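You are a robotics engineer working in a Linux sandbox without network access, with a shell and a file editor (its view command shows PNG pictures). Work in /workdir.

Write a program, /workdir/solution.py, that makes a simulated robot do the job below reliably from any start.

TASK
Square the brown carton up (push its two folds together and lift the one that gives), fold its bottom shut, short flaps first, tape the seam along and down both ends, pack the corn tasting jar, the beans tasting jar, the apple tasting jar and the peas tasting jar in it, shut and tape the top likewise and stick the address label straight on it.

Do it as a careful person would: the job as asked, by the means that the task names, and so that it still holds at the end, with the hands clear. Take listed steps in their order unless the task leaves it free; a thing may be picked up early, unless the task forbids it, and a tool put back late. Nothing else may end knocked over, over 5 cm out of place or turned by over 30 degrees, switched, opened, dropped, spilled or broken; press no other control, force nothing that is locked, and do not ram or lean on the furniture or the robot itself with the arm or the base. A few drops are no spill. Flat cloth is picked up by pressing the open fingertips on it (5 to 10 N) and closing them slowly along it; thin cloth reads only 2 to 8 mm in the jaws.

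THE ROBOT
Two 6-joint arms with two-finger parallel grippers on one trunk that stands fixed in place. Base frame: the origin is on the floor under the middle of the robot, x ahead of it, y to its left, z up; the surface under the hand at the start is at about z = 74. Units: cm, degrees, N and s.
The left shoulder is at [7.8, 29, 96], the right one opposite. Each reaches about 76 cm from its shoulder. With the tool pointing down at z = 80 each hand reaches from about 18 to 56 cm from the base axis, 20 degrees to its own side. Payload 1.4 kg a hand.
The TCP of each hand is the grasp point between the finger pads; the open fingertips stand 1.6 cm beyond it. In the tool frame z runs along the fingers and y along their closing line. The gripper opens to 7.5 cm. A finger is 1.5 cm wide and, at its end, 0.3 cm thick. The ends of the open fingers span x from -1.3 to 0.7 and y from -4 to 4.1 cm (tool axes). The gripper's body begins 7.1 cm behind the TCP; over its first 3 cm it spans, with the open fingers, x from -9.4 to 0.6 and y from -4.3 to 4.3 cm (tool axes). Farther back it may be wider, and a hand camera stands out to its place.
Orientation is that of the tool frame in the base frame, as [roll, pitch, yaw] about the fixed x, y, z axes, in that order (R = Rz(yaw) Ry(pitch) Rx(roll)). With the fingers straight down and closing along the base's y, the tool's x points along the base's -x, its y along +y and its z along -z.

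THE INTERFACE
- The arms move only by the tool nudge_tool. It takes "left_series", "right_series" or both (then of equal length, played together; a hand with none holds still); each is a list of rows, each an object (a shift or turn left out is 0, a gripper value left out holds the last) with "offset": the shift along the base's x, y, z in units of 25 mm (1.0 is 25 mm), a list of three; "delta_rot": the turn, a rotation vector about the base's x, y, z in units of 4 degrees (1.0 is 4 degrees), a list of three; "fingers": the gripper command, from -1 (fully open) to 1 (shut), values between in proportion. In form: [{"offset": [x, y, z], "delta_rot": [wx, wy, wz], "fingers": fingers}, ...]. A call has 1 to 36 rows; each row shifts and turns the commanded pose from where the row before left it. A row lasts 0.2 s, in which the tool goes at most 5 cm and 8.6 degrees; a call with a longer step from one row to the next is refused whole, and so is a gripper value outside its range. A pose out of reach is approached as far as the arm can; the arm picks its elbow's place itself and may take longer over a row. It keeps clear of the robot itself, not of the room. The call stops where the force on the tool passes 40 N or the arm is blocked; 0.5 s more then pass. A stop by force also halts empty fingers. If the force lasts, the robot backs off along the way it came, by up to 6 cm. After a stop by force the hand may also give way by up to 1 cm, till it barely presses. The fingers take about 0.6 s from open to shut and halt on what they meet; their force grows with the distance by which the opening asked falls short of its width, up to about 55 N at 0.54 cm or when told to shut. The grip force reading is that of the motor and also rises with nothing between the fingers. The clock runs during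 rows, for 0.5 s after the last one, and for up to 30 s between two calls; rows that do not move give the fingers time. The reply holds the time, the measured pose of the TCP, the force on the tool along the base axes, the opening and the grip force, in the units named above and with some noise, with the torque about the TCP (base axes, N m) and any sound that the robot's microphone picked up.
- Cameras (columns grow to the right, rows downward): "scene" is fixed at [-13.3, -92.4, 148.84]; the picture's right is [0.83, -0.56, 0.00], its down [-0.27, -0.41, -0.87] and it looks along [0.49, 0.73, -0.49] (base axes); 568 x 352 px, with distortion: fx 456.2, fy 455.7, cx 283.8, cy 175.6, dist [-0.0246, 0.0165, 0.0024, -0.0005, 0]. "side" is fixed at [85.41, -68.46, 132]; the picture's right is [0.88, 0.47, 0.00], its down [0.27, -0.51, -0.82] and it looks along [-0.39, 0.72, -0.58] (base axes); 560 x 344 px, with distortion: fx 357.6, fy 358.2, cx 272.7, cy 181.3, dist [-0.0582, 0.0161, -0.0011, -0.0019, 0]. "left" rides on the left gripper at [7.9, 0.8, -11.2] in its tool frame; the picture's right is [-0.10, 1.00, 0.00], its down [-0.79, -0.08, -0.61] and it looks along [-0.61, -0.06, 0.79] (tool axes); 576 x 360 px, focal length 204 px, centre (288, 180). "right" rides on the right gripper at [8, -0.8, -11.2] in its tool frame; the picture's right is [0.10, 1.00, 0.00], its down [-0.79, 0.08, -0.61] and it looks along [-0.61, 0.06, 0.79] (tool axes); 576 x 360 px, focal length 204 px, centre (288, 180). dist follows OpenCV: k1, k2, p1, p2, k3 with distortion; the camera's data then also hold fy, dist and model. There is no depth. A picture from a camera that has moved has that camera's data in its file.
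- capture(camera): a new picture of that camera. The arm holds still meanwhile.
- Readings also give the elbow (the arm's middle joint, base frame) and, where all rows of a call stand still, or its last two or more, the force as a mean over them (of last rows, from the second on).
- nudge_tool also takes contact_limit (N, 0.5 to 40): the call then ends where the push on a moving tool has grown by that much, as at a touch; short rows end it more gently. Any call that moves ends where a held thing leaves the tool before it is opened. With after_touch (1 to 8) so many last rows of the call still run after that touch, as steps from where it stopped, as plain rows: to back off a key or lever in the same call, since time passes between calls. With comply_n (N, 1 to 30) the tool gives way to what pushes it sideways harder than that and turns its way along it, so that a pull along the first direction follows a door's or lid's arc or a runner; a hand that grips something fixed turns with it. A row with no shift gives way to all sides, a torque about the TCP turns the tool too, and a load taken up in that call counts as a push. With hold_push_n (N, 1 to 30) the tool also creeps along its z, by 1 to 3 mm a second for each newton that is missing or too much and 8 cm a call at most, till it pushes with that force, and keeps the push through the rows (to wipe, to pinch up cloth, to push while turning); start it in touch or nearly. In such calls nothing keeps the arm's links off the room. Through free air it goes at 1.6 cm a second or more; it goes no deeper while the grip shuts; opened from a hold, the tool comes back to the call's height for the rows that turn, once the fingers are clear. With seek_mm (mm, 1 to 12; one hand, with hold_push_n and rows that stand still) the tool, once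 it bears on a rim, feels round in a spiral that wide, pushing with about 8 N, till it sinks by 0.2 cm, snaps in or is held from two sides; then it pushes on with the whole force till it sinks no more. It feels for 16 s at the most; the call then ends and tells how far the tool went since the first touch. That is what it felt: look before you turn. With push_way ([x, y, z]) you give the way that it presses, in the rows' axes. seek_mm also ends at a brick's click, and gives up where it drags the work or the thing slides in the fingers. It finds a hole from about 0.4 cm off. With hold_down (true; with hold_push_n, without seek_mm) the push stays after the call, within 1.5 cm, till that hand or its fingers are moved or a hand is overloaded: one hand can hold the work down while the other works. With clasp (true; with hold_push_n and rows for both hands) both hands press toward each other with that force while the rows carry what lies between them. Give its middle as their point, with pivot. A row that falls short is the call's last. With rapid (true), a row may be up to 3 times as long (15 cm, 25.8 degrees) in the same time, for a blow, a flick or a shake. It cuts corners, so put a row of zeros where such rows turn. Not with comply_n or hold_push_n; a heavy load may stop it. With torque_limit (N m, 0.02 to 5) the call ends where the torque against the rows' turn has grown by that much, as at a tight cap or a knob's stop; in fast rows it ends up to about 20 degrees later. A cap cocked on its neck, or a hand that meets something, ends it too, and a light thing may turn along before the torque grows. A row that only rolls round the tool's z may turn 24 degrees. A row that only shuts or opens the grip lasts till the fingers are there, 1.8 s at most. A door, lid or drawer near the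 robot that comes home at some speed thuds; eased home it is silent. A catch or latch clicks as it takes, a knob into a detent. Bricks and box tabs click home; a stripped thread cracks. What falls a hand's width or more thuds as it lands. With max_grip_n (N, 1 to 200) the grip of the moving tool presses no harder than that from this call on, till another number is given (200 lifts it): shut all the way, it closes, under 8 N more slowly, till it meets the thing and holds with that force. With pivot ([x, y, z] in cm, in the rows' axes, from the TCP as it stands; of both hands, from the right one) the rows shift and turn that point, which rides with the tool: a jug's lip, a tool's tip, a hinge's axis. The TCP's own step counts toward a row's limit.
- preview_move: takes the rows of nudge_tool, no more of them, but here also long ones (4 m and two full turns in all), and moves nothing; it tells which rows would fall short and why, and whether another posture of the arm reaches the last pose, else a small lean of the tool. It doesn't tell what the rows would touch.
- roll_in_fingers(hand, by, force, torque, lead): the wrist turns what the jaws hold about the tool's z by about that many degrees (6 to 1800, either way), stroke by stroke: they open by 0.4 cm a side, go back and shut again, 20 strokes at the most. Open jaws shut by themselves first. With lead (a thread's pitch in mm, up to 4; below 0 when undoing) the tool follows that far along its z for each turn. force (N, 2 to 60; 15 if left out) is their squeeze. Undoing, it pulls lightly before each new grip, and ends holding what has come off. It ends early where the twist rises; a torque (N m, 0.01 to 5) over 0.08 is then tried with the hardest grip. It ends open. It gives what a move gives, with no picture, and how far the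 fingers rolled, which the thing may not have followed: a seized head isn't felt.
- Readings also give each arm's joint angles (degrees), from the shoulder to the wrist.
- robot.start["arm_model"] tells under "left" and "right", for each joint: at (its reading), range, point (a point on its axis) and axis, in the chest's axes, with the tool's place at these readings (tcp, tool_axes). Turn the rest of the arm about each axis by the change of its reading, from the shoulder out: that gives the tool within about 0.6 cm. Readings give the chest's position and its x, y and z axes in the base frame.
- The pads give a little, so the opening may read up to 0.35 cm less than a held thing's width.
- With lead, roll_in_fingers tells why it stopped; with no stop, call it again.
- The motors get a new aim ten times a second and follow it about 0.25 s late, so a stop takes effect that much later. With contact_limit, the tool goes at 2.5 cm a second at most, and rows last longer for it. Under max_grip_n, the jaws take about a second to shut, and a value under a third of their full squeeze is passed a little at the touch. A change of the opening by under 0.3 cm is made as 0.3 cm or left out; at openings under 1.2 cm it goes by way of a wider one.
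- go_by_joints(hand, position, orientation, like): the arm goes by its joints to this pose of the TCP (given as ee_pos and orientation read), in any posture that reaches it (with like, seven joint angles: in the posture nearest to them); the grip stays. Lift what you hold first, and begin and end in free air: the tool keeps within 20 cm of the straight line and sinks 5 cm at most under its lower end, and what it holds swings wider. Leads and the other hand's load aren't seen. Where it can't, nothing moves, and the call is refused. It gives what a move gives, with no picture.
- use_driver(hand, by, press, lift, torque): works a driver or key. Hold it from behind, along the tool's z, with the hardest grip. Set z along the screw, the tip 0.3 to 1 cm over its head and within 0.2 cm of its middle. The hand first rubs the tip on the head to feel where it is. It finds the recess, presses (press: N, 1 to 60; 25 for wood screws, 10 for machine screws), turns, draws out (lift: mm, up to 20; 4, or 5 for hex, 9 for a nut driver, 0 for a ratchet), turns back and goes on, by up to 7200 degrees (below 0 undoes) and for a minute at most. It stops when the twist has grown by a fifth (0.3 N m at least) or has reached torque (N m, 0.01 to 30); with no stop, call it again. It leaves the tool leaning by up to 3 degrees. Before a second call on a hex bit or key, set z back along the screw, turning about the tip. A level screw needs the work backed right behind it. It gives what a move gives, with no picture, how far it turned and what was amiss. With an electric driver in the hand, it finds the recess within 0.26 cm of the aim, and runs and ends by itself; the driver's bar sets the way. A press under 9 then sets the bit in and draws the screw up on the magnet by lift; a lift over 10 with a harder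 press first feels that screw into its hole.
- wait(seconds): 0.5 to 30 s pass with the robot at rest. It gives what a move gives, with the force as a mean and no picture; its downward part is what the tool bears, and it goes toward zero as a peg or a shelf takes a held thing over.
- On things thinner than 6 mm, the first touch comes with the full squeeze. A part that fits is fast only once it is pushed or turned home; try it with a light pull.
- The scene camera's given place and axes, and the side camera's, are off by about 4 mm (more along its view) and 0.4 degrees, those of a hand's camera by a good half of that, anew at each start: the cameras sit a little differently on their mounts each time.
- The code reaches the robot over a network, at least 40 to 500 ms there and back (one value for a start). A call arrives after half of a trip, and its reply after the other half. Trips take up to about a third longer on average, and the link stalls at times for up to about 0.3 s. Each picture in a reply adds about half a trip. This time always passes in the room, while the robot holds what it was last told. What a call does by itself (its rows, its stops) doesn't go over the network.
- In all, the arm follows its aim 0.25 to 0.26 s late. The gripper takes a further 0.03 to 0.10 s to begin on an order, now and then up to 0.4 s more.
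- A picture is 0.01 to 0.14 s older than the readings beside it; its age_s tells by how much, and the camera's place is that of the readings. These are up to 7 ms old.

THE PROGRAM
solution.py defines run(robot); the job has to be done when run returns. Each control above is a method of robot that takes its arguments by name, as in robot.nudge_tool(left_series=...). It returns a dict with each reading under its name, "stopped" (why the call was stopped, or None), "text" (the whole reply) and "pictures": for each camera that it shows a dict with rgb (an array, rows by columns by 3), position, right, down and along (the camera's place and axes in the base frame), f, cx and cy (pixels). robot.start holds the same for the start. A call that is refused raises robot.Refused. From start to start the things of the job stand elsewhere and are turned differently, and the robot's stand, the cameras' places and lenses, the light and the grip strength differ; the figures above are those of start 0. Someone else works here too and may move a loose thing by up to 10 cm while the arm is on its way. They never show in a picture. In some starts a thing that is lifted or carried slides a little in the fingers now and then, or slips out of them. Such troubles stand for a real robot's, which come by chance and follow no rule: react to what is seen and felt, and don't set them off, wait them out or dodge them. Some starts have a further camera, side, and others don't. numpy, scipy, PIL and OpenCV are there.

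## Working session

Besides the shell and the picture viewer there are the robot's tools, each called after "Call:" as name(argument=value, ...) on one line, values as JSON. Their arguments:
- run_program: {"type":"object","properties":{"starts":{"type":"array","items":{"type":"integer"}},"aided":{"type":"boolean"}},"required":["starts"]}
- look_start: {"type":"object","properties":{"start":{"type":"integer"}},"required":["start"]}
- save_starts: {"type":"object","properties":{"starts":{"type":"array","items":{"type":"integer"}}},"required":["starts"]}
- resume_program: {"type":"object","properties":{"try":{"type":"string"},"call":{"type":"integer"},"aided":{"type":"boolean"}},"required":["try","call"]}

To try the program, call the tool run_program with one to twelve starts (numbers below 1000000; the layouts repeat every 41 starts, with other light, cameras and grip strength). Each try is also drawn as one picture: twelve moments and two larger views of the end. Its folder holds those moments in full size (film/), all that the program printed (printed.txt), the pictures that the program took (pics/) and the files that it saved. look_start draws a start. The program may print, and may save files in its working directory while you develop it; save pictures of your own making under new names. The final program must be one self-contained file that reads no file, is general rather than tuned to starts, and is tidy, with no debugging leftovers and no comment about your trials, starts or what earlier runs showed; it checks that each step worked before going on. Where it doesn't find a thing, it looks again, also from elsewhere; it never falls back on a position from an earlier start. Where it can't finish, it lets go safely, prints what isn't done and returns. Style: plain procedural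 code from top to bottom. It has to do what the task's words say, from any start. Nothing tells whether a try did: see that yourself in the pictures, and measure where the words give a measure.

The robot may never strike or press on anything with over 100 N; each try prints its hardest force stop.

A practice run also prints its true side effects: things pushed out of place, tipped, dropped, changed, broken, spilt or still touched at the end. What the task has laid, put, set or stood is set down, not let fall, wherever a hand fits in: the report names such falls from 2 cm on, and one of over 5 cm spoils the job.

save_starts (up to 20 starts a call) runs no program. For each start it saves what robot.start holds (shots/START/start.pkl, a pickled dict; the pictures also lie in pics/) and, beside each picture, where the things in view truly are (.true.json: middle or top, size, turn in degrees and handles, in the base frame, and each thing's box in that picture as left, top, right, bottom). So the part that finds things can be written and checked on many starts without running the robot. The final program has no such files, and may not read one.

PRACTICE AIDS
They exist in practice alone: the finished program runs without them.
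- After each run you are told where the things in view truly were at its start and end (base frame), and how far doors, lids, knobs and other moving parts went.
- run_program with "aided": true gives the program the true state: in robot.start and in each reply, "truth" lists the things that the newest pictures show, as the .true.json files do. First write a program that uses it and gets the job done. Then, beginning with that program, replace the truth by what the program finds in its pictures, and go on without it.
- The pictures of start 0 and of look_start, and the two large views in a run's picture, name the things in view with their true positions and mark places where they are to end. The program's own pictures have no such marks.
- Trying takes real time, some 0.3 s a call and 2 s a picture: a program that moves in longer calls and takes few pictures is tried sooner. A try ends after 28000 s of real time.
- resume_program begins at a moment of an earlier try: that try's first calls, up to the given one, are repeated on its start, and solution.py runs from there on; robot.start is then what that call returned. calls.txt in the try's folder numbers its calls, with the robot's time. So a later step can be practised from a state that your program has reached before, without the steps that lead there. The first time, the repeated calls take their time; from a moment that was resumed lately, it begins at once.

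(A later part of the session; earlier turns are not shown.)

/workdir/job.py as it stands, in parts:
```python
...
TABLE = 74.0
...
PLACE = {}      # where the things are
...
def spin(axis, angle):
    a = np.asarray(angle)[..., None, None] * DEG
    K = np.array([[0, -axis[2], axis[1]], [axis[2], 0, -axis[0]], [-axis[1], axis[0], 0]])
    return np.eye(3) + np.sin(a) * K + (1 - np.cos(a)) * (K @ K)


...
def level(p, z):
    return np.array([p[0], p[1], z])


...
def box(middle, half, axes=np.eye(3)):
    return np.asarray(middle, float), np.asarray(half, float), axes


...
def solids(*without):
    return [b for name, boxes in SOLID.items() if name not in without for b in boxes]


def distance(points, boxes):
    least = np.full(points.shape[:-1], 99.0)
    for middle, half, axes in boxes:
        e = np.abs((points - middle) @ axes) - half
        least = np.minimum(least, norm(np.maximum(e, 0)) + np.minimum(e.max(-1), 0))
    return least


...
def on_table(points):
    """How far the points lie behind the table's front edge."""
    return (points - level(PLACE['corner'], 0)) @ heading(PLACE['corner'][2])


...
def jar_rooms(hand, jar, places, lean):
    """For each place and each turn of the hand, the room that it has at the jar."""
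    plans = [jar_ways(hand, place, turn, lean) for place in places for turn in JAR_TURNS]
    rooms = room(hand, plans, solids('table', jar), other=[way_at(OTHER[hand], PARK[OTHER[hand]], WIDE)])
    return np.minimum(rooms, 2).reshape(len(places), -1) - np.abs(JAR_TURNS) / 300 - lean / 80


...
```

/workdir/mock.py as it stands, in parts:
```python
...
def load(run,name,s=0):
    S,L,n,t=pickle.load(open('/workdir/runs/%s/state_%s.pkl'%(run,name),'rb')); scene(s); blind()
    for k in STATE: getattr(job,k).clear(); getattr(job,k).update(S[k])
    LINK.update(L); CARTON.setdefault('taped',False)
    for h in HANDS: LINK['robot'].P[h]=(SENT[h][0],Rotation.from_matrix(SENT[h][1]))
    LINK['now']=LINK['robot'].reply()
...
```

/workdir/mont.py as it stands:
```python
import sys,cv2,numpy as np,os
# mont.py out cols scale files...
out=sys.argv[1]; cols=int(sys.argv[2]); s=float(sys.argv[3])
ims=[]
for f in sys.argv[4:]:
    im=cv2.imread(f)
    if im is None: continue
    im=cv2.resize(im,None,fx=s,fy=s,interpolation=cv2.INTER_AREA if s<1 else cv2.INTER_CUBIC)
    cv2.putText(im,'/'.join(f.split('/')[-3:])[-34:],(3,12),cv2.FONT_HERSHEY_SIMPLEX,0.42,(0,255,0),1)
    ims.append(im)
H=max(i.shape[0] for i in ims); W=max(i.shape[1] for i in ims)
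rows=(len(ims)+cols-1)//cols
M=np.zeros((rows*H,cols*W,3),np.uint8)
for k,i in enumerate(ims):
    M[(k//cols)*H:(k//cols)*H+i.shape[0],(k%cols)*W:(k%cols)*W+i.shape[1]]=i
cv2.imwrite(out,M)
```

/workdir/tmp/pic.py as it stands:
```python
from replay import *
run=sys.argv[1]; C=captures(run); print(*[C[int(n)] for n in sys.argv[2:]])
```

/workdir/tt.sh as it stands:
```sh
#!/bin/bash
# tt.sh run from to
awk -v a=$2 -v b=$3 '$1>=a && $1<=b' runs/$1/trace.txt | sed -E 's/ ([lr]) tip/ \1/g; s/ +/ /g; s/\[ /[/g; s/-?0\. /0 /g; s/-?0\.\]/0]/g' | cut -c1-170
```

```bash
cd /workdir && cat > tmp/u2.py <<'E'
from replay import *
import job as J
load('148_start244','apple')
jar='apple'
spots = np.array(list(product(range(21, 48, 2), range(-18, 26, 2), [TABLE + 2])))
off_board = distance(spots, [box(level(PLACE['board'], TABLE), (9, 8.5, 20), spin(Z, PLACE['board'][2]))])
spots = spots[(on_table(spots) > 4) & (np.abs(off_board) > 3.2) & (distance(spots, solids('table', 'board', jar)) > 4)]
print(len(spots))
right=jar_rooms('right', jar, spots, 0).max(1)
for lean in (-36,-24,-18,-12,0,12,24):
    left=jar_rooms('left', jar, spots, lean).max(1)+lean/80
    v=np.minimum(left,right); k=v.argmax(); print(lean, spots[k], v[k].round(2), (v>0.6).sum(), '| left only', (left>1).sum(), spots[left>1][:, :2].min(0) if (left>1).any() else '')
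E
./py tmp/u2.py; ./tt.sh 148_start235 62 100; cat src/p5_square.py
```

```text
183
-36 [25.  0. 76.] 1.8 77 | left only 107 [21. -6.]
-24 [27.  6. 76.] 1.9 89 | left only 122 [ 21. -10.]
-18 [33.  6. 76.] 1.95 96 | left only 134 [ 21. -10.]
-12 [35.  6. 76.] 2.0 104 | left only 147 [ 21. -12.]
0 [25. -2. 76.] 2.0 108 | left only 139 [ 21. -14.]
12 [27. -4. 76.] 2.0 92 | left only 122 [ 25. -18.]
24 [27. -6. 76.] 2.0 97 | left only 130 [ 25. -18.]
62 travel l[34.4 0.3 79.2] d[-0.1 -0.1 0 ] F[1 -1 -1] T[0 0 0] w0.0
65 settle flat carton 3 [41.7 -16.3 -65.3] 0.44
66 travel r[48.6 -30.8 80.3] d[0.2 0 0.1] F[-2 0 0] T[0 0 0] w4.0
67 raise_walls l[34.8 -0.7 75.2] d[0 0 0] F[-1 2 2] T[0 0 0] w0.0 r[48.2 -30.1 76.2] d[0.1 0 0 ] F[0 0 1] T[0 0 0] w4.0
68 raise_walls l[34.5 -0.5 74.3] d[-0.2 0.1 0.4] F[-6 16 26] T[0 0 -0.1] w0.0 r[48.2 -30.3 75. ] d[0.1 -0.2 0.1] F[4 -2 8] T[-0.2 -0.1 0 ] w4.0
69 raise_walls l[34.5 -0.5 74.3] d[0 0 0] F[-2 2 8] T[0 0 0] w0.0 r[48.2 -30.3 75. ] d[0 -0.1 0 ] F[-2 0 4] T[0 0 0] w4.0
70 raise_walls r[48.1 -30.1 75.5] d[0 0 0] F[2 1 0] T[0 0 0] w4.0
71 raise_walls r[47.5 -28.7 75.6] d[0.1 -0.1 0 ] F[4 -1 -1] T[0 0 0] w4.0
72 raise_walls l[34.3 -0.4 74.2] d[-0.3 0.2 0.1] F[-7 18 19] T[0.1 0.1 0 ] w0.0 r[47.3 -28.4 75.5] d[0.1 0.1 -0.1] F[-1 -6 1] T[-0.1 -0.1 0 ] w4.0
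74 raise_walls l[38.5 -6.3 79.5] d[3.6 -5.1 5.2] F[1 0 -1] T[0 0 0] w0.0 r[42.1 -22.3 79.5] d[-4.7 5.5 2. ] F[0 0 0] T[0 0 0] w4.0
74 raise_walls l[38.5 -6.3 79.5] d[3.6 -5.1 5.2] F[1 0 -1] T[0 0 0] w0.0 r[42.1 -22.3 79.5] d[-4.7 5.5 2. ] F[0 0 0] T[0 0 0] w4.0
75 raise_walls l[34.9 -1.2 74.4] d[0.3 -0.7 0.4] F[1 -1 1] T[0 0 0] w0.0 r[46.3 -27.4 76.1] d[-0.9 1.1 0.5] F[-2 2 0] T[0 0 0] w4.0
76 square_up l[34.5 -0.2 80.3] d[0 -0.5 0.1] F[1 -1 -2] T[0 0 0] w0.0 r[48. -30.1 81.5] d[-0.3 0.7 0.3] F[-3 1 0] T[0 0 0] w4.0
77 travel r[48. -30.2 80.6] d[-0.4 0.6 0.4] F[0 -1 1] T[0 0 0] w4.0
78 travel r[48.4 -30.8 80 ] d[0 0 -0.2] F[-2 1 0] T[0 0 0] w4.0
79 travel l[34.3 -0.1 79.5] d[0 -0.4 0.3] F[1 1 0] T[0 0 0] w0.0
82 settle flat carton 3 [43.1 -18.5 -66.1] 0.43
83 travel r[49.6 -33.1 79.9] d[-0.1 0 -0.3] F[-3 1 -2] T[0 0 0] w4.0
84 travel l[36.2 -2.2 79.3] d[0.2 -0.3 0.2] F[-1 0 1] T[0 0 0] w0.0
87 settle flat carton 3 [43.1 -18.4 -66.1] 0.45
88 travel r[49.6 -33.1 79.7] d[0 0 -0.4] F[1 -1 0] T[0 0 0] w4.0
89 raise_walls l[36.5 -3. 75.3] d[0.1 -0.3 0.2] F[-1 2 2] T[0 0 0] w0.0 r[49.4 -32.4 76. ] d[0.1 -0.1 -0.2] F[0 -1 2] T[0 0 0] w4.0
90 raise_walls l[36.3 -2.8 74.2] d[0 -0.1 0.4] F[-3 10 18] T[0.1 0 0.1] w0.0 r[49.5 -32.5 74.9] d[0.2 -0.1 0.1] F[3 -2 10] T[-0.2 -0.1 0 ] w4.0
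91 raise_walls l[36.3 -2.7 74.2] d[0 0.1 0 ] F[-2 5 7] T[0 0 0] w0.0 r[49.5 -32.4 74.9] d[0 0 0] F[-1 -1 8] T[-0.2 -0.1 0 ] w4.0
92 raise_walls r[49.4 -32.4 75. ] d[0.1 -0.1 -0.3] F[2 -1 1] T[0 0 0] w4.0
93 raise_walls r[48.8 -31.1 75. ] d[0.1 -0.2 -0.4] F[3 -1 -1] T[0 0 0] w4.0
94 raise_walls l[36.1 -2.7 74.1] d[-0.3 0.2 0.1] F[-6 17 14] T[0.1 0 0 ] w0.0 r[48.8 -30.9 75. ] d[0.2 0 -0.5] F[2 -7 0] T[-0.1 -0.1 0 ] w4.0
96 raise_walls l[40.5 -7.7 78.7] d[3.8 -4.3 4.4] F[-1 1 1] T[0 0 0] w0.0 r[43.1 -24.3 79.8] d[-5.1 5.9 2.4] F[1 0 -1] T[0 0 0] w4.0
96 raise_walls l[40.5 -7.7 78.7] d[3.8 -4.3 4.4] F[-1 1 1] T[0 0 0] w0.0 r[43.1 -24.3 79.8] d[-5.1 5.9 2.4] F[1 0 -1] T[0 0 0] w4.0
97 raise_walls l[37. -3.7 74.3] d[0.6 -0.9 0.3] F[1 0 3] T[0 0 0.1] w0.0 r[47.3 -29.5 76.1] d[-1.3 1.5 0.6] F[-2 2 2] T[0 0 0] w4.0
98 square_up l[36.3 -2.2 80.1] d[0.3 -0.3 -0.1] F[0 0 -1] T[0 0 0.1] w0.0 r[48.8 -32.3 81.5] d[-0.8 0.7 0.3] F[-2 1 0] T[0 0 0] w4.0
99 travel r[48.8 -32.2 80.4] d[-0.8 0.8 0.2] F[1 0 0] T[0 0 0] w4.0
100 travel r[49.6 -33. 80.1] d[0 0 0] F[4 -2 -1] T[0 0 0] w4.0
# ---------------------------------------------------------------- squaring the carton and standing it up

def outline(place, half_x, half_y):
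    """Points round a rectangle on the table."""
    corners = np.array([(1, 1, 0), (-1, 1, 0), (-1, -1, 0), (1, -1, 0), (1, 1, 0)]) * [half_x, half_y, 0]
    return level(place, TABLE + 0.5) + pieces(corners, 10)[:, 0] @ spin(Z, place[2]).T


def others():
    return solids('table', 'flat carton', 'carton')


PUSHER = {'left': (0.2, -0.3, 1.6), 'right': (0.2, -2, 1.6)}      # the fingertips that push on the folds


def squaring_way(hand, place, angle, force, tilt, lean, height=0.3):
    """The hand at its fold of the flat carton, pushing so hard, while the short walls stand at this angle.

    Once the walls are nearly upright, the right hand's other finger presses on the top, and that holds the carton.
    """
    ex, s = heading(place[2]), SIDE[hand]
    diagonal = (19 + 13.5 * np.cos(angle * DEG)) * ex + 13.5 * np.sin(angle * DEG) * Z
    crease = level(place, TABLE + 0.35) - np.interp(angle, [58, 88], [16.25, 12.25]) * ex
    lean = np.interp(angle, [65, 94], [lean, {'left': 35, 'right': 10}[hand]])
    if hand == 'left':
        gap, crease = 0, crease + (height + np.interp(angle, [40, 50, 60], [-0.35, 0.4, 1.2])) * Z
        push, at = force * dot(unit(diagonal), ex) * ex - np.interp(angle, [40, 50], [4, 0]) * Z, crease
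    else:
        gap, crease = 4, crease + diagonal + np.interp(angle, [30, 70, 94], [height - 0.82, 0, -0.3]) * Z
        on_top = np.interp(angle, [84, 94], [0, 1])
        press = np.interp(angle, [98, 108, 120, 135], [15, 10, 6, 5]) * Z + np.interp(angle, [96, 110], [5, 2]) * ex
        push, at = (on_top - 1) * force * unit(diagonal) - on_top * press, crease - 4 * on_top * ex
    R = spin(ex, tilt) @ tool(place[2] + 90 + 90 * s, lean, -90 * s)
    return way(crease + 0.02 * level(push, 0) - R @ PUSHER[hand], R, gap, push, at)


def squaring_plan(place):
    """How each hand is to be held for squaring the carton at this place, and the room that this leaves."""
    grips, least = {}, 9
    for hand, angles, leans in (('left', [9, 65, 95], (33, 27)), ('right', [9, 50, 70, 95, 136], (25,))):
        def plan(*grip):
            at = squaring_way(hand, place, 2, 0, *grip)
            return ([shifted(at, (0.6 + up / 5) * SIDE[hand] * heading(place[2]) + up * Z) for up in (8, 5, 0)]
                    + [squaring_way(hand, place, angle, 22 if angle < 20 else 6, *grip) for angle in angles])

        grips[hand], spare = choose(hand, plan, product((-10, 0, 12, 24), leans), others(),
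                                    lambda tilt, lean: abs(tilt) / 40 - lean / 40)
        least = min(least, spare)
    return grips, min(least, standing_plan(np.r_[place - 4.5 * heading(place[2]), 90], 'lying')[1])


SAG = 10        # by so much the carton hangs back from the flap that it is lifted by


def standing_ways(state, stance, tilt, facing, half_turn, pitch, nearer):
    """The right hand's way to the uppermost flap, on till the carton hangs from it, down at the work place, and off."""
    if stance == 'lying':
        turn, hinge, deep, after = 0, 6.93 * heading(state[3]) + HINGE[1] * Z, 16, 'on legs'
    else:
        turn, hinge, deep, after = -90, 9.68 * Y + HINGE[0] * Z, 8.9, 'upright'
    origin, axes = carton_frame(state, stance)
    axes, place = axes @ spin(Z, turn), standing_place(after)

    def grip(origin, axes, bend=0, gap=0):
        return way(origin + axes @ (hinge + 3 * Z), axes @ spin(X, -bend) @ spin(Y, facing * tilt) * [facing, -facing, -1], gap)

    at = grip(origin, axes, pitch, WIDE)
    ways = [shifted(at, -7.5 * at.R[:, 2]), shifted(at, 0.6 * Z), shifted(at, 2.8 * Z - 1.5 * axes[:, 2], 1.2 + pitch / 35)]
    for raised in np.linspace(pitch - SAG, 70, 4):
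        height = TABLE + 3 + (deep - hinge[2]) * np.sin(raised * DEG) + hinge[1] * np.cos(raised * DEG)
        ways.append(grip(level(origin + (place - origin) * nearer * raised / 70, height), axes @ spin(X, -raised), SAG))
    down = grip(level(place, STANCES[after][1]), spin(Z, place[2] + turn + half_turn))
    return ways + [shifted(down, 5.5 * Z), down, shifted(down, 6 * Z - 3 * heading(place[2]), 4)]


def standing_plan(state, stance):
    options = product((-10, 0, 12, 24), (1, -1), (0, 180), (20, 35), (0.4, 1))
    grip, spare = choose('right', lambda *grip: standing_ways(state, stance, *grip), options, others(),
                         lambda tilt, facing, half_turn, pitch, nearer: (abs(tilt) + pitch) / 60)
    return standing_ways(state, stance, *grip), spare


def squaring_place(gain):
    """The nearest place with room to square the carton; it is worth moving only for this gain in room."""
    now = PLACE['flat carton']
    places = np.array([now] + list(product(range(30, 48, 2), range(-32, -3, 2), range(-125, -44, 10))))
    best = -99, now
    for place in places[np.argsort(norm((places - now) * [1, 1, 0.25]))]:
        swept = distance(np.array([outline(p, 17.2, 11.4) for p in np.linspace(now, place, 9)]), others()).min(1)
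        spare = min(swept.min() + max(0, 1 - swept[0]), on_table(outline(place, 16.5, 4.5)).min() + 2)
        if spare > best[0]:
            spare = min(spare + 0.3, squaring_plan(place)[1]) + gain * (place == now).all()
            best = max(best, (spare, place), key=lambda result: result[0])
        if best[0] > 1.2:
            break
    return best[1]


def sliding_ways(goal, drag):
    """For each hand, its way to draw the flat carton to the goal with the fingertips pressed on it."""
    now, ways = PLACE['flat carton'], {}
    for hand, spots in (('left', (-14, -9)), ('right', (4, 9, 13))):
        def plan(along, across, twist, lean, roll):
            tips = [level(place, TABLE + 0.9) + spin(Z, place[2]) @ [along, across, 0] for place in np.linspace(now, goal, 5)]
            R = tool(bearing(tips[2] - SHOULDER[hand]) + twist, lean, roll)
            drawn = [way(tip - 1.6 * R[:, 2], R, 0, -7 * Z + drag * unit(tip - last)) for last, tip in zip(tips[:1] + tips, tips)]
            return [shifted(drawn[0], up * Z) for up in (6, 0.7)] + drawn + [shifted(drawn[-1], up * Z) for up in (0.7, 6)]

        options = product(spots, (-8, -3, 2), (-25, 0, 25), (0, 20, 40, 55), (-50, 0, 50))
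        grip, _ = choose(hand, plan, options, others(), other=ways.get('left'),
                         cost=lambda along, across, twist, lean, roll: (abs(across) - abs(along)) / 30 + (lean + abs(roll)) / 200)
        ways[hand] = plan(*grip)
    return ways


def slide_flat(goal, drag):
    ways = sliding_ways(goal, drag)
    for hand in HANDS:
        park(hand)
    for hand in HANDS:
        travel(hand, ways[hand][0])
    if stays(lambda: look_again('flat carton', 'right')):
        travel('right', ways['right'][0])
        for part, step in ((slice(1, 2), 2), (slice(2, -1), 0.8), (slice(-1, None), 2)):
            move({hand: ways[hand][part] for hand in HANDS}, step=step)
        note('flat carton', goal)
        look_again('flat carton', 'right')


def raise_walls(place, grips, height):
    """Pushes the folds together and lifts the right one; tells whether it gave, stuck or slipped off the finger.

    It only gives to a push along the line between its creases, so both fingertips first feel for the table.
    """
    def both(angles, forces):
        move({hand: [squaring_way(hand, place, *push, *grips[hand], wanted[hand]) for push in zip(angles, forces)]
              for hand in HANDS}, step=0.7, turn=2.5)
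        return norm(fingertip('right') - fingertip('left'))

    def fingertip(hand):
        return here(hand).p + here(hand).R @ PUSHER[hand] - TABLE * Z

    ex = heading(place[2])
    beside = {hand: shifted(squaring_way(hand, place, 2, 0, *grips[hand], 0), off * ex)
              for hand, off in (('left', -0.6), ('right', 0.8))}
    move({hand: [shifted(w, 1.3 * Z)] for hand, w in beside.items()}, step=1.5)
    move({hand: [way(w.p, w.R, w.gap, -4 * Z)] for hand, w in beside.items()}, step=0.3)
    move({hand: [way(*here(hand)[:2], w.gap, -3 * Z)] for hand, w in beside.items()}, step=0.3)
    wanted = {'left': fingertip('left')[2] - 0.25, 'right': fingertip('right')[2] + height}
    place = level(fingertip('left') + 16.25 * ex, place[2])
    go('right', shifted(beside['right'], wanted['right'] * Z), step=0.3)
    wanted['right'] += 0.7 * (wanted['right'] - fingertip('right')[2])
    go('right', *[shifted(beside['right'], wanted['right'] * Z - on * ex) for on in (0, 1.6)], step=0.4)
    span = both([2, 2], [8, 9])
    if abs(span - 32.5) > 1.6 or abs(both([9, 9], [22, 22]) - span) > 1.6:
        both([2], [1])
        return 'slipped'
    given = span - both([16, 28, 40], [22, 14, 8])
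    if abs(given - 1.9) > 1.3:
        both([2], [1])
        return 'stuck'
    both(range(43, 96, 4), [6] * 14)
    note_carton(np.r_[place - 2.8 * ex, 91, np.zeros(4)], 'lying')
    PLACE['flat carton'] = place
    del SOLID['flat carton']
    return 'gave'


def overbend(place, grip):
    """Bends the corners well past square and holds them there, since they spring back."""
    ex = heading(place[2])
    go('left', shifted(here('left'), -1.2 * ex + 0.3 * Z), step=0.4)
    go('left', shifted(AIM['left'], -ex + 8 * Z), step=2)
    park('left')
    bent = [squaring_way('right', place, angle, 0, *grip) for angle in range(97, 137, 3)]
    go('right', *bent, step=0.8, turn=2.5)
    pause(15)
    eased = [way(w.p, w.R, w.gap, -7 * Z) for w in bent[::-1]]
    go('right', *eased, shifted(bent[0], 2 * ex + 0.5 * Z), shifted(bent[0], 4 * ex + 5 * Z), step=0.8, turn=2.5)
    note_carton(np.r_[place - 4.5 * ex, 90, np.zeros(4)])


def square_up():
    PLACE['work'] = work_place('on legs')
    height, changes = 0.55, [0.2, 0.15, 0.2, 0.1, 0.25, 0.15, 0.2, 0.1]
    for gain, drag in [(0.5, 3), (1.2, 5)] + [(1.2, 8)] * 16:
        goal = squaring_place(gain)
        if (goal != PLACE['flat carton']).any():
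            slide_flat(goal, drag)
            continue
        grips, _ = squaring_plan(goal)
        ready = {hand: shifted(squaring_way(hand, goal, 2, 0, *grips[hand]), 1.6 * SIDE[hand] * heading(goal[2]) + 5 * Z)
                 for hand in ('right', 'left')}
        for hand in ready:
            travel(hand, ready[hand])
        if stays(lambda: look_again('flat carton', 'right')):
            travel('right', ready['right'])
            try:
                outcome = raise_walls(PLACE['flat carton'], grips, height)
            except Blocked:
                outcome = 'stuck'
            if outcome == 'gave':
                overbend(PLACE['flat carton'], grips['right'])
                see_carton('right', loose=2.5, folds=3)
                need(CARTON['state'][3] > 70, 'the carton does not stay square')
                return
            move({hand: [shifted(AIM[hand], 1.5 * Z), shifted(ready[hand], Z)] for hand in HANDS}, step=1.5)
            need(changes, 'the carton does not open')
            height = np.clip(height + changes.pop(0) * (1 if outcome == 'stuck' else -1), 0.1, 1)
    need(False, 'there is no room to square the carton')


def polar(place):
    """How far and which way the place lies from the right shoulder, and how it is turned against that way."""
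    out = level(place - SHOULDER['right'], 0)
    return np.array([norm(out), bearing(out), place[2] - bearing(out)])


def clear_place(radius, first, turn, spots=()):
    """A place for the carton on an arc round the right shoulder, as near the first bearing as there is room.

    At the spots, which are given in the carton's axes, a tool or a finger needs room too.
    """
    def worth(place):
        rooms = [distance(level(place, 0) + spin(Z, place[2]) @ spot, others()) - 4 for spot in spots]
        return min(0, distance(outline(place, 9.9, 8.1), others()).min() - 1.5, *rooms) + 0.06 * place[2]

    return max((level(SHOULDER['right'] + radius * heading(a), a + turn) for a in np.arange(first, 0, -0.5)), key=worth)


def work_place(stance):
    """Where the flaps are folded, as (x, y, yaw): within the right hand's reach, and as near the left as can be.

    On the upright carton the left hand works low, so it needs room from the robot's beam and beside the wall.
    """
    for azimuth in range(30, 0, -1):
        place = level(SHOULDER['right'] + 41 * heading(azimuth), -30)
        place[0] = max(place[0], 45 * (stance == 'upright'))
        beside = level(place, STANCES[stance][1]) + spin(Z, place[2]) @ [1.5, 10.5, 0]
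        if distance(np.r_[outline(place, 9.9, 7.1), [beside]], others()).min() > 3:
            break
    return place + max(0, 1 - on_table(outline(place, 9.9, 7.1)).min()) * X


def standing_place(stance):
    return PLACE['work'] if stance == 'on legs' else clear_place(42, 19, -13.5)


def lift_carton(stance):
    """Takes the carton by its uppermost flap and sets it down at its place with that end up."""
    for _ in range(3):
        ways = approach('right', lambda: standing_plan(CARTON['state'], CARTON['stance'])[0], see_from_here)
        go('right', ways[1], step=1.5)
        set_jaws('right', ways[2].gap)
        go('right', ways[2], step=1)
        if set_jaws('right', 0, 6, max_grip_n=25) > 0.12:
            break
        go('right', ways[1], ways[0])
    else:
        need(False, 'the carton\'s flap is not gripped')
    (above, down, clear), state = ways[-3:], np.r_[standing_place(stance), CARTON['state'][3], np.zeros(4)]
    origin, axes = carton_frame(state, stance)
    balls = level(origin, TABLE) + np.array(list(product(range(-8, 9, 4), np.linspace(-5.4, 5.4, 4), (1.5, 8)))) @ axes.T
    hold('right', down, 0.7, origin, balls - np.outer(norm((balls - down.p) * [1, 1, 0]), np.tan(SAG * DEG) * Z), 2.5)
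    go('right', *ways[3:-3], step=1.2, turn=5)
    travel('right', above, without=['carton'], step=2, turn=5)
    for up in np.arange(2.7, 0.3, -0.45):
        go('right', shifted(down, up * Z), step=0.6)
        if here('right').p[2] - AIM['right'].p[2] > 0.45 or reading('right', 'force')[2] > 7:
            break
    del HELD['right']
    note_carton(state, stance)
    release_flap('right', clear)


def find_fallen_carton(stance):
    """It may have fallen back, or on into this stance."""
    goal, before = standing_place(stance), (CARTON['state'], CARTON['stance'])
    fell = dropped(goal[2])
    set_jaws('right', 3, max_grip_n=200)
    go('right', shifted(AIM['right'], -6 * AIM['right'].R[:, 2]), step=1.5)
    SOLID['carton'] = [box(level(fell, TABLE), (15, 15, 22))]
    views, found = [glance('right', level(fell, 82), 36)] + fixed_views(), []
    for guess in (before, (np.r_[level(fell, goal[2] + wrap(fell[2] - goal[2], 180)), 90, np.zeros(4)], stance)):
        note_carton(*guess)
        found.append(fit_carton(views, guess[0], np.array([2, 2, 8, 4, 6, 6, 6, 6]), [0, -28, 28]) + guess[1:])
    note_carton(*max(found, key=lambda result: result[1])[::2])


def stand_up(stance):
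    for _ in range(3):
        try:
            lift_carton(stance)
        except Slip:
            find_fallen_carton(stance)
        see_carton('right', loose=2, folds=8)
        if CARTON['stance'] == stance:
            return draw_carton(standing_place(stance))
    need(False, 'the carton keeps slipping')


def pinch_flap(hand, plan):
    """The hand takes a long flap by the plan's first two waypoints; returns the others."""
    for _ in range(3):
        before, at, *rest = approach(hand, plan, see_from_here)
        go(hand, at, step=1.2)
        if set_jaws(hand, 0, 6, max_grip_n=40) > 0.12:
            return rest
        go(hand, at, before, step=1.2)
    need(False, 'a long flap is not gripped')


def release_flap(hand, clear):
    set_jaws(hand, clear.gap, max_grip_n=200)
    go(hand, clear, step=1.3)


def drawing_ways(flap, goal, folds):
    """The right hand's way down to a long flap, on with it through these folds to the goal (x, y, yaw), and off."""
    def plan(lean):
        ways = []
        for place, fold in zip([*np.linspace(now, goal, 5), goal, goal], [CARTON['state'][4 + flap], *folds]):
            (spot, out, _), turn = flap_spot(flap, fold, 3), spin(Z, place[2] - now[2])
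            R = turn @ spin(heading(now[2]), fold if flap == LEFT else -fold) @ tool(now[2], lean)
            ways.append(way(level(place, 0) + turn @ (spot - 0.2 * out - level(now, 0)), R, 0))
        before, after = (shifted(w, -7 * (w.R @ spin(Y, lean))[:, 2], 4) for w in (ways[0], ways[-1]))
        return [before, shifted(ways[0], gap=4)] + ways + [after]

    now = CARTON['state'][:3]
    return plan(*choose('right', plan, product(range(0, 46, 5)), others(), lambda lean: lean / 30)[0])


def draw_carton(goal, slack=1):
    """Draws the open carton to the goal, unless it is there. A full one would bend the flap in, so that is bent out."""
    empty = any(jar in PLACE for jar in JARS)
    for _ in range(4):
        if (np.abs(CARTON['state'][:3] - goal) < slack * np.array([2, 2, 5])).all():
            return
        folds = [CARTON['state'][4 + RIGHT]] * 4 if empty else [-8, -8, -8, -8, -16, -4]
        *drawn, clear = pinch_flap('right', lambda: drawing_ways(RIGHT, goal, folds))
        go('right', *drawn, step=0.7, turn=3)
        note_carton(np.r_[goal, folded(RIGHT, folds[-1])[3:]])
        release_flap('right', clear)
        see_carton('right', 1.2)
    need(False, 'the carton does not go where it is drawn')
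```

```bash
cd /workdir && for d in runs/140_* runs/145_* runs/148_*; do r=$(basename $d); echo -n "$r: "; ./tt.sh $r 46 200 | grep raise_walls | grep ' l\[' | head -6 | tail -5 | sed 's/.*l\[[^]]*\] d\[\([^]]*\)\] F\[\([^]]*\)\].* r\[.*/F[\2]/' | tr '\n' ' '; echo; done
```

```text
140_start118: F[-4 11 21] F[1 2 4] F[-6 13 12] F[-13 17 6] F[-3 4 2] 
140_start129: F[-2 2 5] F[-1 0 4] F[7 6 5] F[12 16 6] F[7 6 6] 
140_start165: F[0 1 4] F[1 0 3] F[1 8 5] F[-4 22 3] F[-4 10 6] 
140_start169: F[1 2 8] F[-2 2 2] F[0 12 8] F[5 24 13] F[4 8 10] 
140_start172: F[-3 6 12] F[-1 1 2] F[-4 13 9] F[-9 18 3] F[-3 6 5] 
140_start173: F[-2 3 8] F[0 1 4] F[5 11 10] F[10 21 11] F[1 10 11] 
140_start176: F[-3 3 7] F[0 1 5] F[5 8 8] F[2 22 7] F[0 8 8] 
140_start177: F[-2 4 8] F[1 0 2] F[1 10 9] F[2 23 16] F[1 9 10] 
140_start178: F[-1 6 8] F[2 -2 2] F[-4 7 2] F[4 19 4] F[0 5 4] 
140_start179: F[-4 7 17] F[1 2 7] F[-7 12 8] F[-10 22 12] F[-4 9 9] 
145_start221: F[1 2 7] F[1 2 4] F[5 11 10] F[10 20 11] F[2 7 6] 
145_start222: F[-2 5 8] F[-1 2 2] F[2 11 8] F[0 21 8] F[-2 10 8] 
145_start223: F[1 1 5] F[3 1 5] F[4 11 8] F[8 18 7] F[2 7 6] 
145_start225: F[-5 7 17] F[-1 0 4] F[-5 11 12] F[-7 22 10] F[-5 11 14] 
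145_start227: F[-9 10 24] F[-1 2 5] F[-7 12 10] F[-12 22 16] F[-9 11 16] 
145_start228: F[-1 3 6] F[1 1 2] F[-4 12 8] F[-6 24 9] F[-1 10 8] 
145_start229: F[-1 4 8] F[3 0 3] F[0 11 9] F[-1 21 6] F[2 8 8] 
145_start230: F[1 0 6] F[2 0 3] F[0 10 11] F[-2 22 5] F[-3 7 6] 
145_start231: F[-3 3 6] F[-1 1 4] F[7 8 8] F[10 20 8] F[5 5 6] 
148_start232: F[0 2 6] F[-1 1 4] F[7 8 8] F[6 24 11] F[5 7 9] 
148_start233: F[-4 6 10] F[1 1 3] F[0 10 8] F[4 21 9] F[0 6 5] 
148_start234: F[-2 4 9] F[1 1 3] F[0 13 10] F[0 22 7] F[1 7 7] 
148_start235: F[-6 16 26] F[-2 2 8] F[-7 18 19] F[1 0 -1] F[1 0 -1] 
148_start236: F[-4 2 9] F[2 1 4] F[1 11 10] F[2 23 11] F[1 7 6] 
148_start237: F[0 3 9] F[2 2 6] F[3 9 9] F[3 22 10] F[1 8 8] 
148_start238: F[-1 2 8] F[-2 1 2] F[4 11 11] F[3 22 11] F[3 8 9] 
148_start240: F[-3 5 9] F[2 -1 4] F[-5 10 5] F[-7 21 6] F[0 6 6] 
148_start244: F[-4 15 26] F[0 2 4] F[-6 16 16] F[-10 19 7] F[-3 4 2] 
```

```bash
cd /workdir && cat src/p8_tape.py; grep -v '^see' runs/148_start232/log.txt | cut -c1-200; ./tt.sh 148_start232 235 272
```

```text
# ---------------------------------------------------------------- taping

ROLLER = np.array([14.2, -5.05, 76.9])      # the middle of the gun's roller, as the gun lies
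GUN_BALLS = np.array([level(3.9 * X + Y + 2.8 * heading(a), 76.9) for a in range(0, 360, 60)] + [(9, -3.5, 76.9), (13, -3, 76.9)])
HANDLE = np.array([-9.85, -1.85, 76.6]) + CUBE * [5.35, 1.1, 1.6]       # the corners of its red handle
END = 11.05                                 # from the carton's middle to the roller's, when that is on a short wall


def frame_of(name):
    return level(PLACE[name], 0), spin(Z, PLACE[name][2])


def gun_in_hand(slid=None):
    """The gun's frame in the tool's, when it has slid along and turned about the tool's axes since it was taken."""
    slid = HELD['right']['slid'] if slid is None else slid
    (offset, turn), swung = HELD['right']['taken'], Rotation.from_rotvec(slid[3:], degrees=True).as_matrix()
    return slid[:3] + swung @ offset, swung @ turn


def holding_gun(origin, axes, force=(0, 0, 0), at=None):
    """The waypoint that puts the gun's frame there."""
    offset, turn = gun_in_hand()
    return way(origin - axes @ turn.T @ offset, axes @ turn.T, 0, force, at)


def gun_frame(w, slid=None):
    offset, turn = gun_in_hand(slid)
    return w.p + w.R @ offset, w.R @ turn


def see_gun():
    """Measures how the gun sits in the fingers: by its edges, or by its red handle if it has slid far; False then."""
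    def overlap(slid):
        origin, axes = gun_frame(now, slid)
        hull = cv2.convexHull(project(view, origin + HANDLE @ axes.T).astype(np.float32))
        common = cv2.intersectConvexConvex(hull, red)[0]
        return common / (cv2.contourArea(hull) + cv2.contourArea(red) - common)

    held, now = HELD.pop('right'), here('right')
    view, HELD['right'] = look('right'), held
    mask = view['tone'][..., 1] - LINK['wood']['right'][1] > 1
    blobs = cv2.findContours(mask.astype(np.uint8), cv2.RETR_EXTERNAL, cv2.CHAIN_APPROX_SIMPLE)[0]
    need(blobs, 'the tape gun is not seen in the hand')
    red = cv2.convexHull(max(blobs, key=cv2.contourArea)).astype(np.float32)
    slid = fit([view], lambda x: placed(KINDS['gun'].shape, *gun_frame(now, x)), held['slid'], [0.4, 0.1, 0.4, 0.7, 4, 0.7])[0]
    if overlap(slid) < 0.6:
        guesses = np.array(list(product(np.arange(-3, 3.1, 0.5), [0], np.arange(-1, 4.1, 0.5), [0], range(-12, 90, 3), [0])))
        slid = max(guesses, key=lambda x: overlap(x) - 0.02 * norm(x[:3]))
    held['slid'], (offset, turn) = slid, gun_in_hand(slid)
    held['balls'][:, :3] = offset + GUN_BALLS @ turn.T
    return abs(slid[4]) < 7 and norm(slid[:3]) < 1.5


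def gun_grip():
    """The hand above and at the gun's handle; to pick up a dropped gun it may lean otherwise than for taping."""
    def plan(lean):
        at = way(origin + axes @ [-6, -1.85, 76.1], axes @ tool(0, lean), 4.9)
        return [shifted(at, 9 * Z), at]

    (origin, axes), leans = frame_of('gun'), range(-10, 51, 10) if 'gun home' in PLACE else [30]
    return plan(*choose('right', plan, product(leans), solids('gun', 'table'), lambda lean: abs(lean - 30) / 60)[0])


def take_gun():
    for _ in range(3):
        above, at = approach('right', gun_grip, lambda hand: look_again('gun', hand))
        if gets_to('right', shifted(at, 2.2 * Z), 1):
            go('right', at, step=0.5)
            if 1.4 < set_jaws('right', 0, 5, max_grip_n=200) < 3:
                break
            set_jaws('right', at.gap)
        go('right', above, step=1.5)
    else:
        need(False, 'the tape gun is not gripped')
    origin, axes = frame_of('gun')
    hold('right', at, 4.1, origin + axes @ [3.5, 0, 76.9], origin + GUN_BALLS @ axes.T, 2.9)
    HELD['right'].update(taken=((origin - at.p) @ at.R, at.R.T @ axes), slid=np.zeros(6))
    PLACE.setdefault('gun home', PLACE['gun'])
    del SOLID['gun']
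    go('right', shifted(above, gap=0), step=1.2)


def carry_gun(goal):
    """Takes the gun to the waypoint; it must sit in the fingers before and after as it was taken."""
    if see_gun():
        travel('right', goal, step=3)
        if see_gun():
            return
    raise Slip('the tape gun has slid in the fingers')


def put_gun_back():
    """A gun that has swung down in the fingers is set on its nose and lowered round that in a loose grip."""
    def nose_down(angle):
        turn = spin(axes[:, 1], angle)
        return holding_gun(nose + turn @ (origin - nose), turn @ axes)._replace(R=axes @ HELD['right']['taken'][1].T)

    PLACE['gun'] = PLACE['gun home']
    origin, axes = frame_of('gun')
    nose = origin + axes @ level(ROLLER, TABLE)
    see_gun()
    travel('right', shifted(nose_down(HELD['right']['slid'][4]), 9 * Z), step=3)
    see_gun()
    swung = max(0, HELD['right']['slid'][4])
    first, touching, *lowered, down = map(nose_down, np.r_[6 + 1.5 * swung, np.linspace(0.8 * swung, 0, 4)])
    go('right', first, step=1.5)
    go('right', touching, step=0.35, turn=1)
    if swung > 4:
        set_jaws('right', 0, max_grip_n=12)
    go('right', *lowered, down, way(down.p, down.R, 0, -2.5 * Z, level(PLACE['gun'], 77)), step=0.35, turn=1)
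    del HELD['right']
    AIM['right'] = down
    set_jaws('right', 5.5, max_grip_n=200)
    note('gun', PLACE.pop('gun home'))
    go('right', shifted(AIM['right'], 9 * Z), step=2)


def carton_top():
    return carton_frame()[0] + (HINGE[1] + 0.18) * Z


def rolling_way(ahead, up, lean, forward=0, down=0):
    """The gun's roller over the seam, so far ahead of and above the middle of the top, pushing forward and down."""
    yaw = CARTON['state'][2]
    roller, axes = carton_top() + ahead * heading(yaw) + up * Z, spin(Z, yaw) @ spin(Y, 90 - lean) @ spin(X, 90)
    return holding_gun(roller - axes @ ROLLER, axes, forward * heading(yaw) - down * Z, roller)


def roll(*spots, step=0.4):
    """Moves the roller through these spots and returns how far ahead and how high it has got."""
    go('right', *[rolling_way(*spot) for spot in spots], step=step, turn=5 * step)
    origin, axes = gun_frame(here('right'))
    return ((origin + axes @ ROLLER - carton_top()) @ carton_frame()[1])[::2]


def steadying_ways(spots, skews, forward, gun_ways):
    """The left hand's way down to press on the top against the gun, a finger on each side of one of these spots."""
    def plan(ahead, aside, skew, lean):
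        R, spot = tool(yaw + skew, lean), carton_top() + carton_frame()[1] @ [ahead, aside, 0]
        gap = 3 if aside else 4.7 / np.cos(skew * DEG)
        w = way(spot - R @ [0.6, 0, 1.6], R, gap, forward * heading(yaw) - 26 * Z, spot)
        return [shifted(w, 6.5 * Z), shifted(w, Z)] + [w] * len(gun_ways)

    yaw, options = CARTON['state'][2], [spot + grip for spot in spots for grip in product(skews, range(20, 66, 5))]
    grip, _ = choose('left', plan, options, others(), lambda ahead, aside, skew, lean: (abs(ahead) + lean / 10) / 10,
                     near=[carton_boxes(np.r_[CARTON['state'][:4], [90] * 4])], other=gun_ways[:1] * 2 + gun_ways)
    return plan(*grip)[:3]


def steady_carton(above, touching, pressing):
    travel('left', above)
    go('left', touching, step=0.5)
    for share in (0.65, 0.82, 1):
        go('left', pressing._replace(push=share * pressing.push), step=0.35)
        if reading('left', 'force')[2] > 27:
            break


def stop_steadying():
    pressing = AIM['left']
    if pressing.push.any():
        go('left', shifted(pressing, 0.7 * Z), shifted(pressing, Z - 3 * pressing.R[:, 2]), step=1.2)
    park('left')


def tape_wall(wall, first, last, force):
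    """Rolls along an end wall from one (height, lean) to another, pressing harder till the tape is heard to unroll."""
    down = np.sign(force)
    for force in force + down * np.array([0, 2, 4]):
        roll((wall, *first), (wall, *first, 0.75 * force))
        ahead, _ = roll((wall, first[0] - down / 2, first[1], force, down), (wall, *last, force, down))
        if heard('rip') and abs(ahead - wall) < 1.5:
            return ahead, force
        roll((wall, *last), (1.15 * wall, *last), (1.15 * wall, *first), step=0.8)
    need(False, 'the tape does not stick to an end of the carton')


def tape_far_end():
    """Sticks the tape on the far wall and rolls it up and over the rim; returns how far ahead that wall is felt."""
    roll((END + 2.5, -1, 28), (END + 2, -5.7, 19), step=1.5)
    wall, force = tape_wall(END, (-5.7, 17), (-1.3, 24), -6.5)
    for up in np.arange(-0.9, 1.6, 0.35):
        ahead, height = roll((END, up, 25, 0.8 * force, -1))
        if wall - ahead > 0.3:
            break
    over = height + 1.8 - np.sqrt(1.44 - (1.2 - np.clip(wall - ahead, 0, 1.2)) ** 2)
    for lift in (0.2, 0.6, 1.0):
        if roll((wall - 1, over + lift, 26, -3), (wall - 2.3, over + lift, 26, -2, 6))[0] < wall - 1.3:
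            return wall
    need(False, 'the tape gun does not get over the carton\'s rim')


def tape_near_end(wall):
    """Rolls the tape over the near rim and down the wall, and tips the gun till its blade cuts."""
    over = roll((wall + 3, 1.2, 51, -1.5, 9))[1]
    roll((wall + 1.6, over, 51, -1.5, 6))
    over = np.clip(over, 0.5, 1.7)
    for wall in wall - np.arange(0, 2.5, 0.6):
        if roll((wall, over - 3, 51))[1] < over - 1.8:
            break
    wall, force = tape_wall(wall, (over - 3, 51), (over - 7.3, 49), 8.5)
    for lean in range(44, 25, -3):
        roll((wall, over - 7.2, lean, 0.9 * force, 1))
        if heard('snap'):
            roll((wall, over - 7, lean), (wall - 2.5, over - 7, lean - 4), (wall - 2.5, 2, 28), step=1)
            return
    need(False, 'the tape is not cut')


def run_tape():
    first = [rolling_way(END + 2.5, 3.5, 33), rolling_way(END, -5, 17, -8), rolling_way(5, 1.2, 24, 0, 14)]
    spots = list(product((-3, -4.5, -6), [0]))
    steady_carton(*approach('left', lambda: steadying_ways(spots, range(-50, 1, 10), 3, first), see_from_here))
    note_carton(np.r_[CARTON['state'][:4], [90] * 4])
    carry_gun(rolling_way(END + 2.5, 3.5, 33))
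    see_from_here(None, 2)
    wall = tape_far_end() - 2 * END
    roll((7.5, 1.2, 25, -1.5, 11), (5, 1.2, 24, -1.5, 14))
    stop_steadying()
    roll((-4, 1.2, 36, -1.5, 14), (-6, 1.2, 51, -1.5, 9))
    last = [rolling_way(-6, 1.2, 51), rolling_way(-END, -5, 51, 8), rolling_way(-END, -5, 30, 8)]
    steady_carton(*steadying_ways(product((1, 3, 5), (2, 3.5)), range(-80, 1, 10), -3, last))
    tape_near_end(wall)
    CARTON['taped'] = True
    note_carton(np.r_[CARTON['state'][:4], [90] * 4])
    stop_steadying()


def tape_shown(views, start, end, out):
    """How much more orange than the card beside it each stretch of this line is, on the face that looks out so.

    A stretch that no view shows gets NaN.
    """
    origin, axes = carton_top(), carton_frame()[1]
    points = origin + (np.linspace(start, end, 6)[:, None] + np.outer([-0.6, 0, 0.6, -5.6, -4.8, 4.8, 5.6], Y)) @ axes.T
    shown = np.full(6, np.nan)
    for view in views:
        pixels = project(view, points)
        seen = (sample(view['clear'], pixels) > 990) & (unit(view['at'] - points) @ axes @ out > 0.2)
        orange = sample(view['tone'], pixels)[..., 1:].sum(-1)
        if seen[:, 3:].sum() > 3:
            shown = np.fmax(shown, np.where(seen, orange, np.nan)[:, :3].min(1) - np.median(orange[:, 3:][seen[:, 3:]]))
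    return shown


def seam_is_taped():
    """Whether the tape shows along the top and down the near end; the far end is heard to stick."""
    views = []
    for back, turn in ((9.85, -15), (0, 15), (5, -45)):
        views += [glance('right', carton_top() - back * heading(CARTON['state'][2]), 22, turn)] + fixed_views()
        see_carton('right', 0.7, 0, views)
        shown = np.r_[tape_shown(views, -8 * X, 8 * X, Z), tape_shown(views, (-9.85, 0, -1.2), (-9.85, 0, -3), -X)]
        if (shown > 0.5).all():
            break
    return not (shown < 0.5).any()


def taping_place():
    """The right wrist only gets round both ends of the carton if that stands just so."""
    radius, turn = (43.5, -20.5) if CARTON['stance'] == 'on legs' else (44.3, -14.5)
    return clear_place(radius, 30, turn, carton_top() * Z + [(14.3, 0, -3.5), (18.2, 0, 5.5), (1.5, 8.8, -4)])


def regain_gun():
    """After a slip: takes the left hand off the carton, and picks the gun up if it has fallen."""
    if 'right' in HELD and reading('right', 'grip_width') < 1.4:
        axes = gun_frame(here('right'))[1]
        note('gun', level(dropped(), bearing(axes[:, 0] - axes[:, 1] * axes[2, 0])))
    if AIM['left'].push.any():
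        go('left', shifted(AIM['left'], 6.5 * Z), step=1.2)
    if not CARTON['taped']:
        note_carton(folded([LEFT, RIGHT], 55))
    park('left')
    if 'right' not in HELD:
        glance('right', level(PLACE['gun'], TABLE), 32)
        look_again('gun', 'right')
        take_gun()


def tape_seam():
    for _ in range(6):
        try:
            if 'gun home' in PLACE:
                regain_gun()
            else:
                shift_carton(taping_place())
                take_gun()
                run_tape()
            put_gun_back()
        except Slip:
            continue
        if CARTON['taped']:
            if seam_is_taped():
                return
            note_carton(folded([LEFT, RIGHT], 75), CARTON['stance'])
            see_from_here('right', [3, 15, 3, 15])
    need(False, 'the seam is not taped')
== found n46 t73
== squared n72 t134
== stood n97 t169
== short n125 t221
== folded n174 t301
inhand 209 0.50 [-0.1 -0.6 -0. ] True
inhand 211 0.52 [-0.1 -0.6  0.2] True
  NOTE 241 heard: snap
inhand 245 0.51 [-0.1 -0.5 -0.5] True
  STOP 246 stopped in row 21 (right hand): the held thing left the tool; the commanded pose
  NOTE 246 heard: thud
FAILED taped n270 RuntimeError('the gun is lost from sight') tape_seam:2075 regain_gun:2067 look_again:1029
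== failed n271 t462
end n275 t462 est 44.0 -8.6 y7 s90 90 90 90 90 | true d0.3 -0.5 0.1 r0 0 0 s89 ? 90 ? ?
235 roll r[21.3 -8.9 105.6] d[-0.4 -0.3 -0.1] F[-2 0 3] T[-0.2 -0.1 0 ] w2.2
236 roll r[20.2 -9.3 102.3] d[0.1 -0.4 -0.3] F[1 0 -3] T[0 0.3 0 ] w2.2
237 roll r[20 -9.3 102.4] d[0 -0.4 -0.3] F[-4 -1 -4] T[-0.1 1. 0 ] w2.2
238 roll r[20.3 -9.2 98.6] d[-0.3 -0.4 -0.2] F[-6 -2 -2] T[-0.2 1.2 -0.1] w2.2
239 roll r[21.6 -9. 99.8] d[0 -0.4 -0.2] F[-6 1 -5] T[-0.1 1.1 0 ] w2.2
240 roll r[22.4 -9. 100.3] d[-0.1 -0.4 -0.1] F[-4 -1 -3] T[0 1. 0.1] w2.2
241 roll r[23.2 -8.9 100.8] d[-0.2 -0.4 -0.1] F[-8 -3 -4] T[-0.3 1.1 -0.1] w2.2
242 roll r[23.8 -9. 110 ] d[-0.2 -0.6 -0.5] F[-1 2 -6] T[0 0.2 0 ] w2.2
243 stop_steadying l[46. -3.9 93.9] d[-0.2 -0.4 0 ] F[-2 1 -1] T[0 0 0] w3.0
244 travel l[32.2 27.2 95.8] d[-0.3 -0.4 0 ] F[1 0 0] T[0 0 0] w3.0
247 travel l[32.2 27.1 95.8] d[-0.3 -0.5 0 ] F[-1 0 -1] T[0 0 0] w3.0
248 travel r[41. -46.7 88.9] d[-0.1 -0.1 0 ] F[-1 1 -1] T[0 0 0] w7.5
250 settle gun 1 [48.8 -50.1 -8.5] 0.10
250 settle gun 1 [39.6 -46.6 91.3] 0.18
250 settle gun 1 [37.6 -39.4 -86.1] 0.04
250 settle gun 1 [35.9 -44.3 -5.4] 0.04
251 travel r[37.1 -44.7 92.4] d[0.3 -0.1 -0.2] F[1 -1 1] T[0 0 0] w7.5
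252 settle gun 1 [45.2 -37.7 31. ] 0.27
252 settle gun 1 [40.6 -47.6 89.9] 0.20
252 settle gun 1 [39.5 -39.2 -87. ] 0.08
252 settle gun 1 [35.8 -44.1 -4.5] 0.07
252 settle gun 1 [37.1 -48.5 56.4] 0.12
253 travel r[38.2 -36.5 91.5] d[0 -0.2 -0.2] F[0 0 -2] T[0 0 0] w7.5
254 settle gun 1 [45.4 -37.6 19.5] 0.31
255 travel r[35.6 -52.5 92.4] d[-0.1 0.1 -0.2] F[1 -1 1] T[0 0 0] w7.5
256 settle gun 1 [36.9 -50.1 91. ] 0.13
256 settle gun 1 [35.4 -42.5 -104.4] 0.08
256 settle gun 1 [39.1 -43.3 36.4] 0.25
256 settle gun 1 [42.1 -45.6 113.3] 0.20
256 settle gun 1 [40.8 -37.7 -103.5] 0.19
257 travel r[33.5 -39. 91.6] d[0 -0.3 -0.1] F[2 -1 1] T[0 0 0] w7.5
258 settle gun 1 [39.5 -43.7 26.7] 0.27
259 travel r[42.2 -38.8 92.7] d[-0.2 -0.2 0.1] F[-1 -1 0] T[0 0 0] w7.5
260 settle gun 1 [42.4 -37.3 39. ] 0.35
260 settle gun 1 [47.2 -39.5 105.4] 0.23
260 settle gun 1 [38.8 -39.5 -95.7] 0.07
260 settle gun 1 [39.6 -47.1 94.1] 0.23
260 settle gun 1 [36. -45.5 18.3] 0.21
261 travel r[35.3 -38. 91.7] d[0 0.1 0.1] F[1 0 -2] T[0 0 0] w7.5
262 settle gun 1 [42.7 -38. 30.6] 0.30
263 travel r[36.9 -56.1 92.3] d[0.1 0 -0.3] F[-1 2 -2] T[0 0 0] w7.5
264 settle gun 1 [37.2 -43.5 29.3] 0.26
264 settle gun 1 [33.2 -43.5 -112.6] 0.11
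264 settle gun 1 [33.4 -52.4 66.6] 0.06
264 settle gun 1 [42.3 -44.3 105.8] 0.23
264 settle gun 1 [40.5 -37.2 -111.4] 0.20
265 travel r[33.3 -37.5 91.7] d[-0.1 -0.2 0 ] F[1 -1 1] T[0 0 0] w7.5
266 settle gun 1 [37.8 -43.8 32.6] 0.27
267 travel r[46.3 -40.7 95.2] d[-0.2 0 -0.1] F[-2 1 -1] T[0 0 0] w7.5
268 settle gun 1 [37.8 -39.8 -106.4] 0.06
268 settle gun 1 [39.9 -46.9 93.8] 0.21
268 settle gun 1 [34.7 -41.7 -30.8] 0.09
268 settle gun 1 [36.4 -46.1 18.2] 0.19
268 settle gun 1 [32.3 -46.9 20.5] 0.15
269 travel r[32.6 -48. 91.6] d[-0.2 0 0 ] F[1 -1 0] T[0 0 0] w7.5
270 settle gun 1 [40.7 -47. 86.1] 0.22
```

```bash
cd /workdir && ./py mont.py tmp/a.png 2 1.1 $(./py tmp/pic.py 148_start232 250 254 258 262 ); tail -30 runs/148_start232/printed.txt | cut -c1-300; ls runs/148_start232/film; grep -l "left the tool" runs/1[2-4]*/log.txt | while read f; do echo "$f: $(grep -A1 'left the tool' $f | grep -c thud) thud; $(grep 'left the tool' $f | awk '{print $2}' | tr '\n' ' ')"; done | grep -v " 0 thud"
```

```text
FAILED taped n270 RuntimeError('the gun is lost from sight') tape_seam:2075 regain_gun:2067 look_again:1029
00_0s.png
01_41s.png
02_64s.png
03_99s.png
04_147s.png
05_178s.png
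06_222s.png
07_250s.png
08_307s.png
09_394s.png
10_438s.png
11_463s.png
runs/148_start232/log.txt: 1 thud; 246 
```

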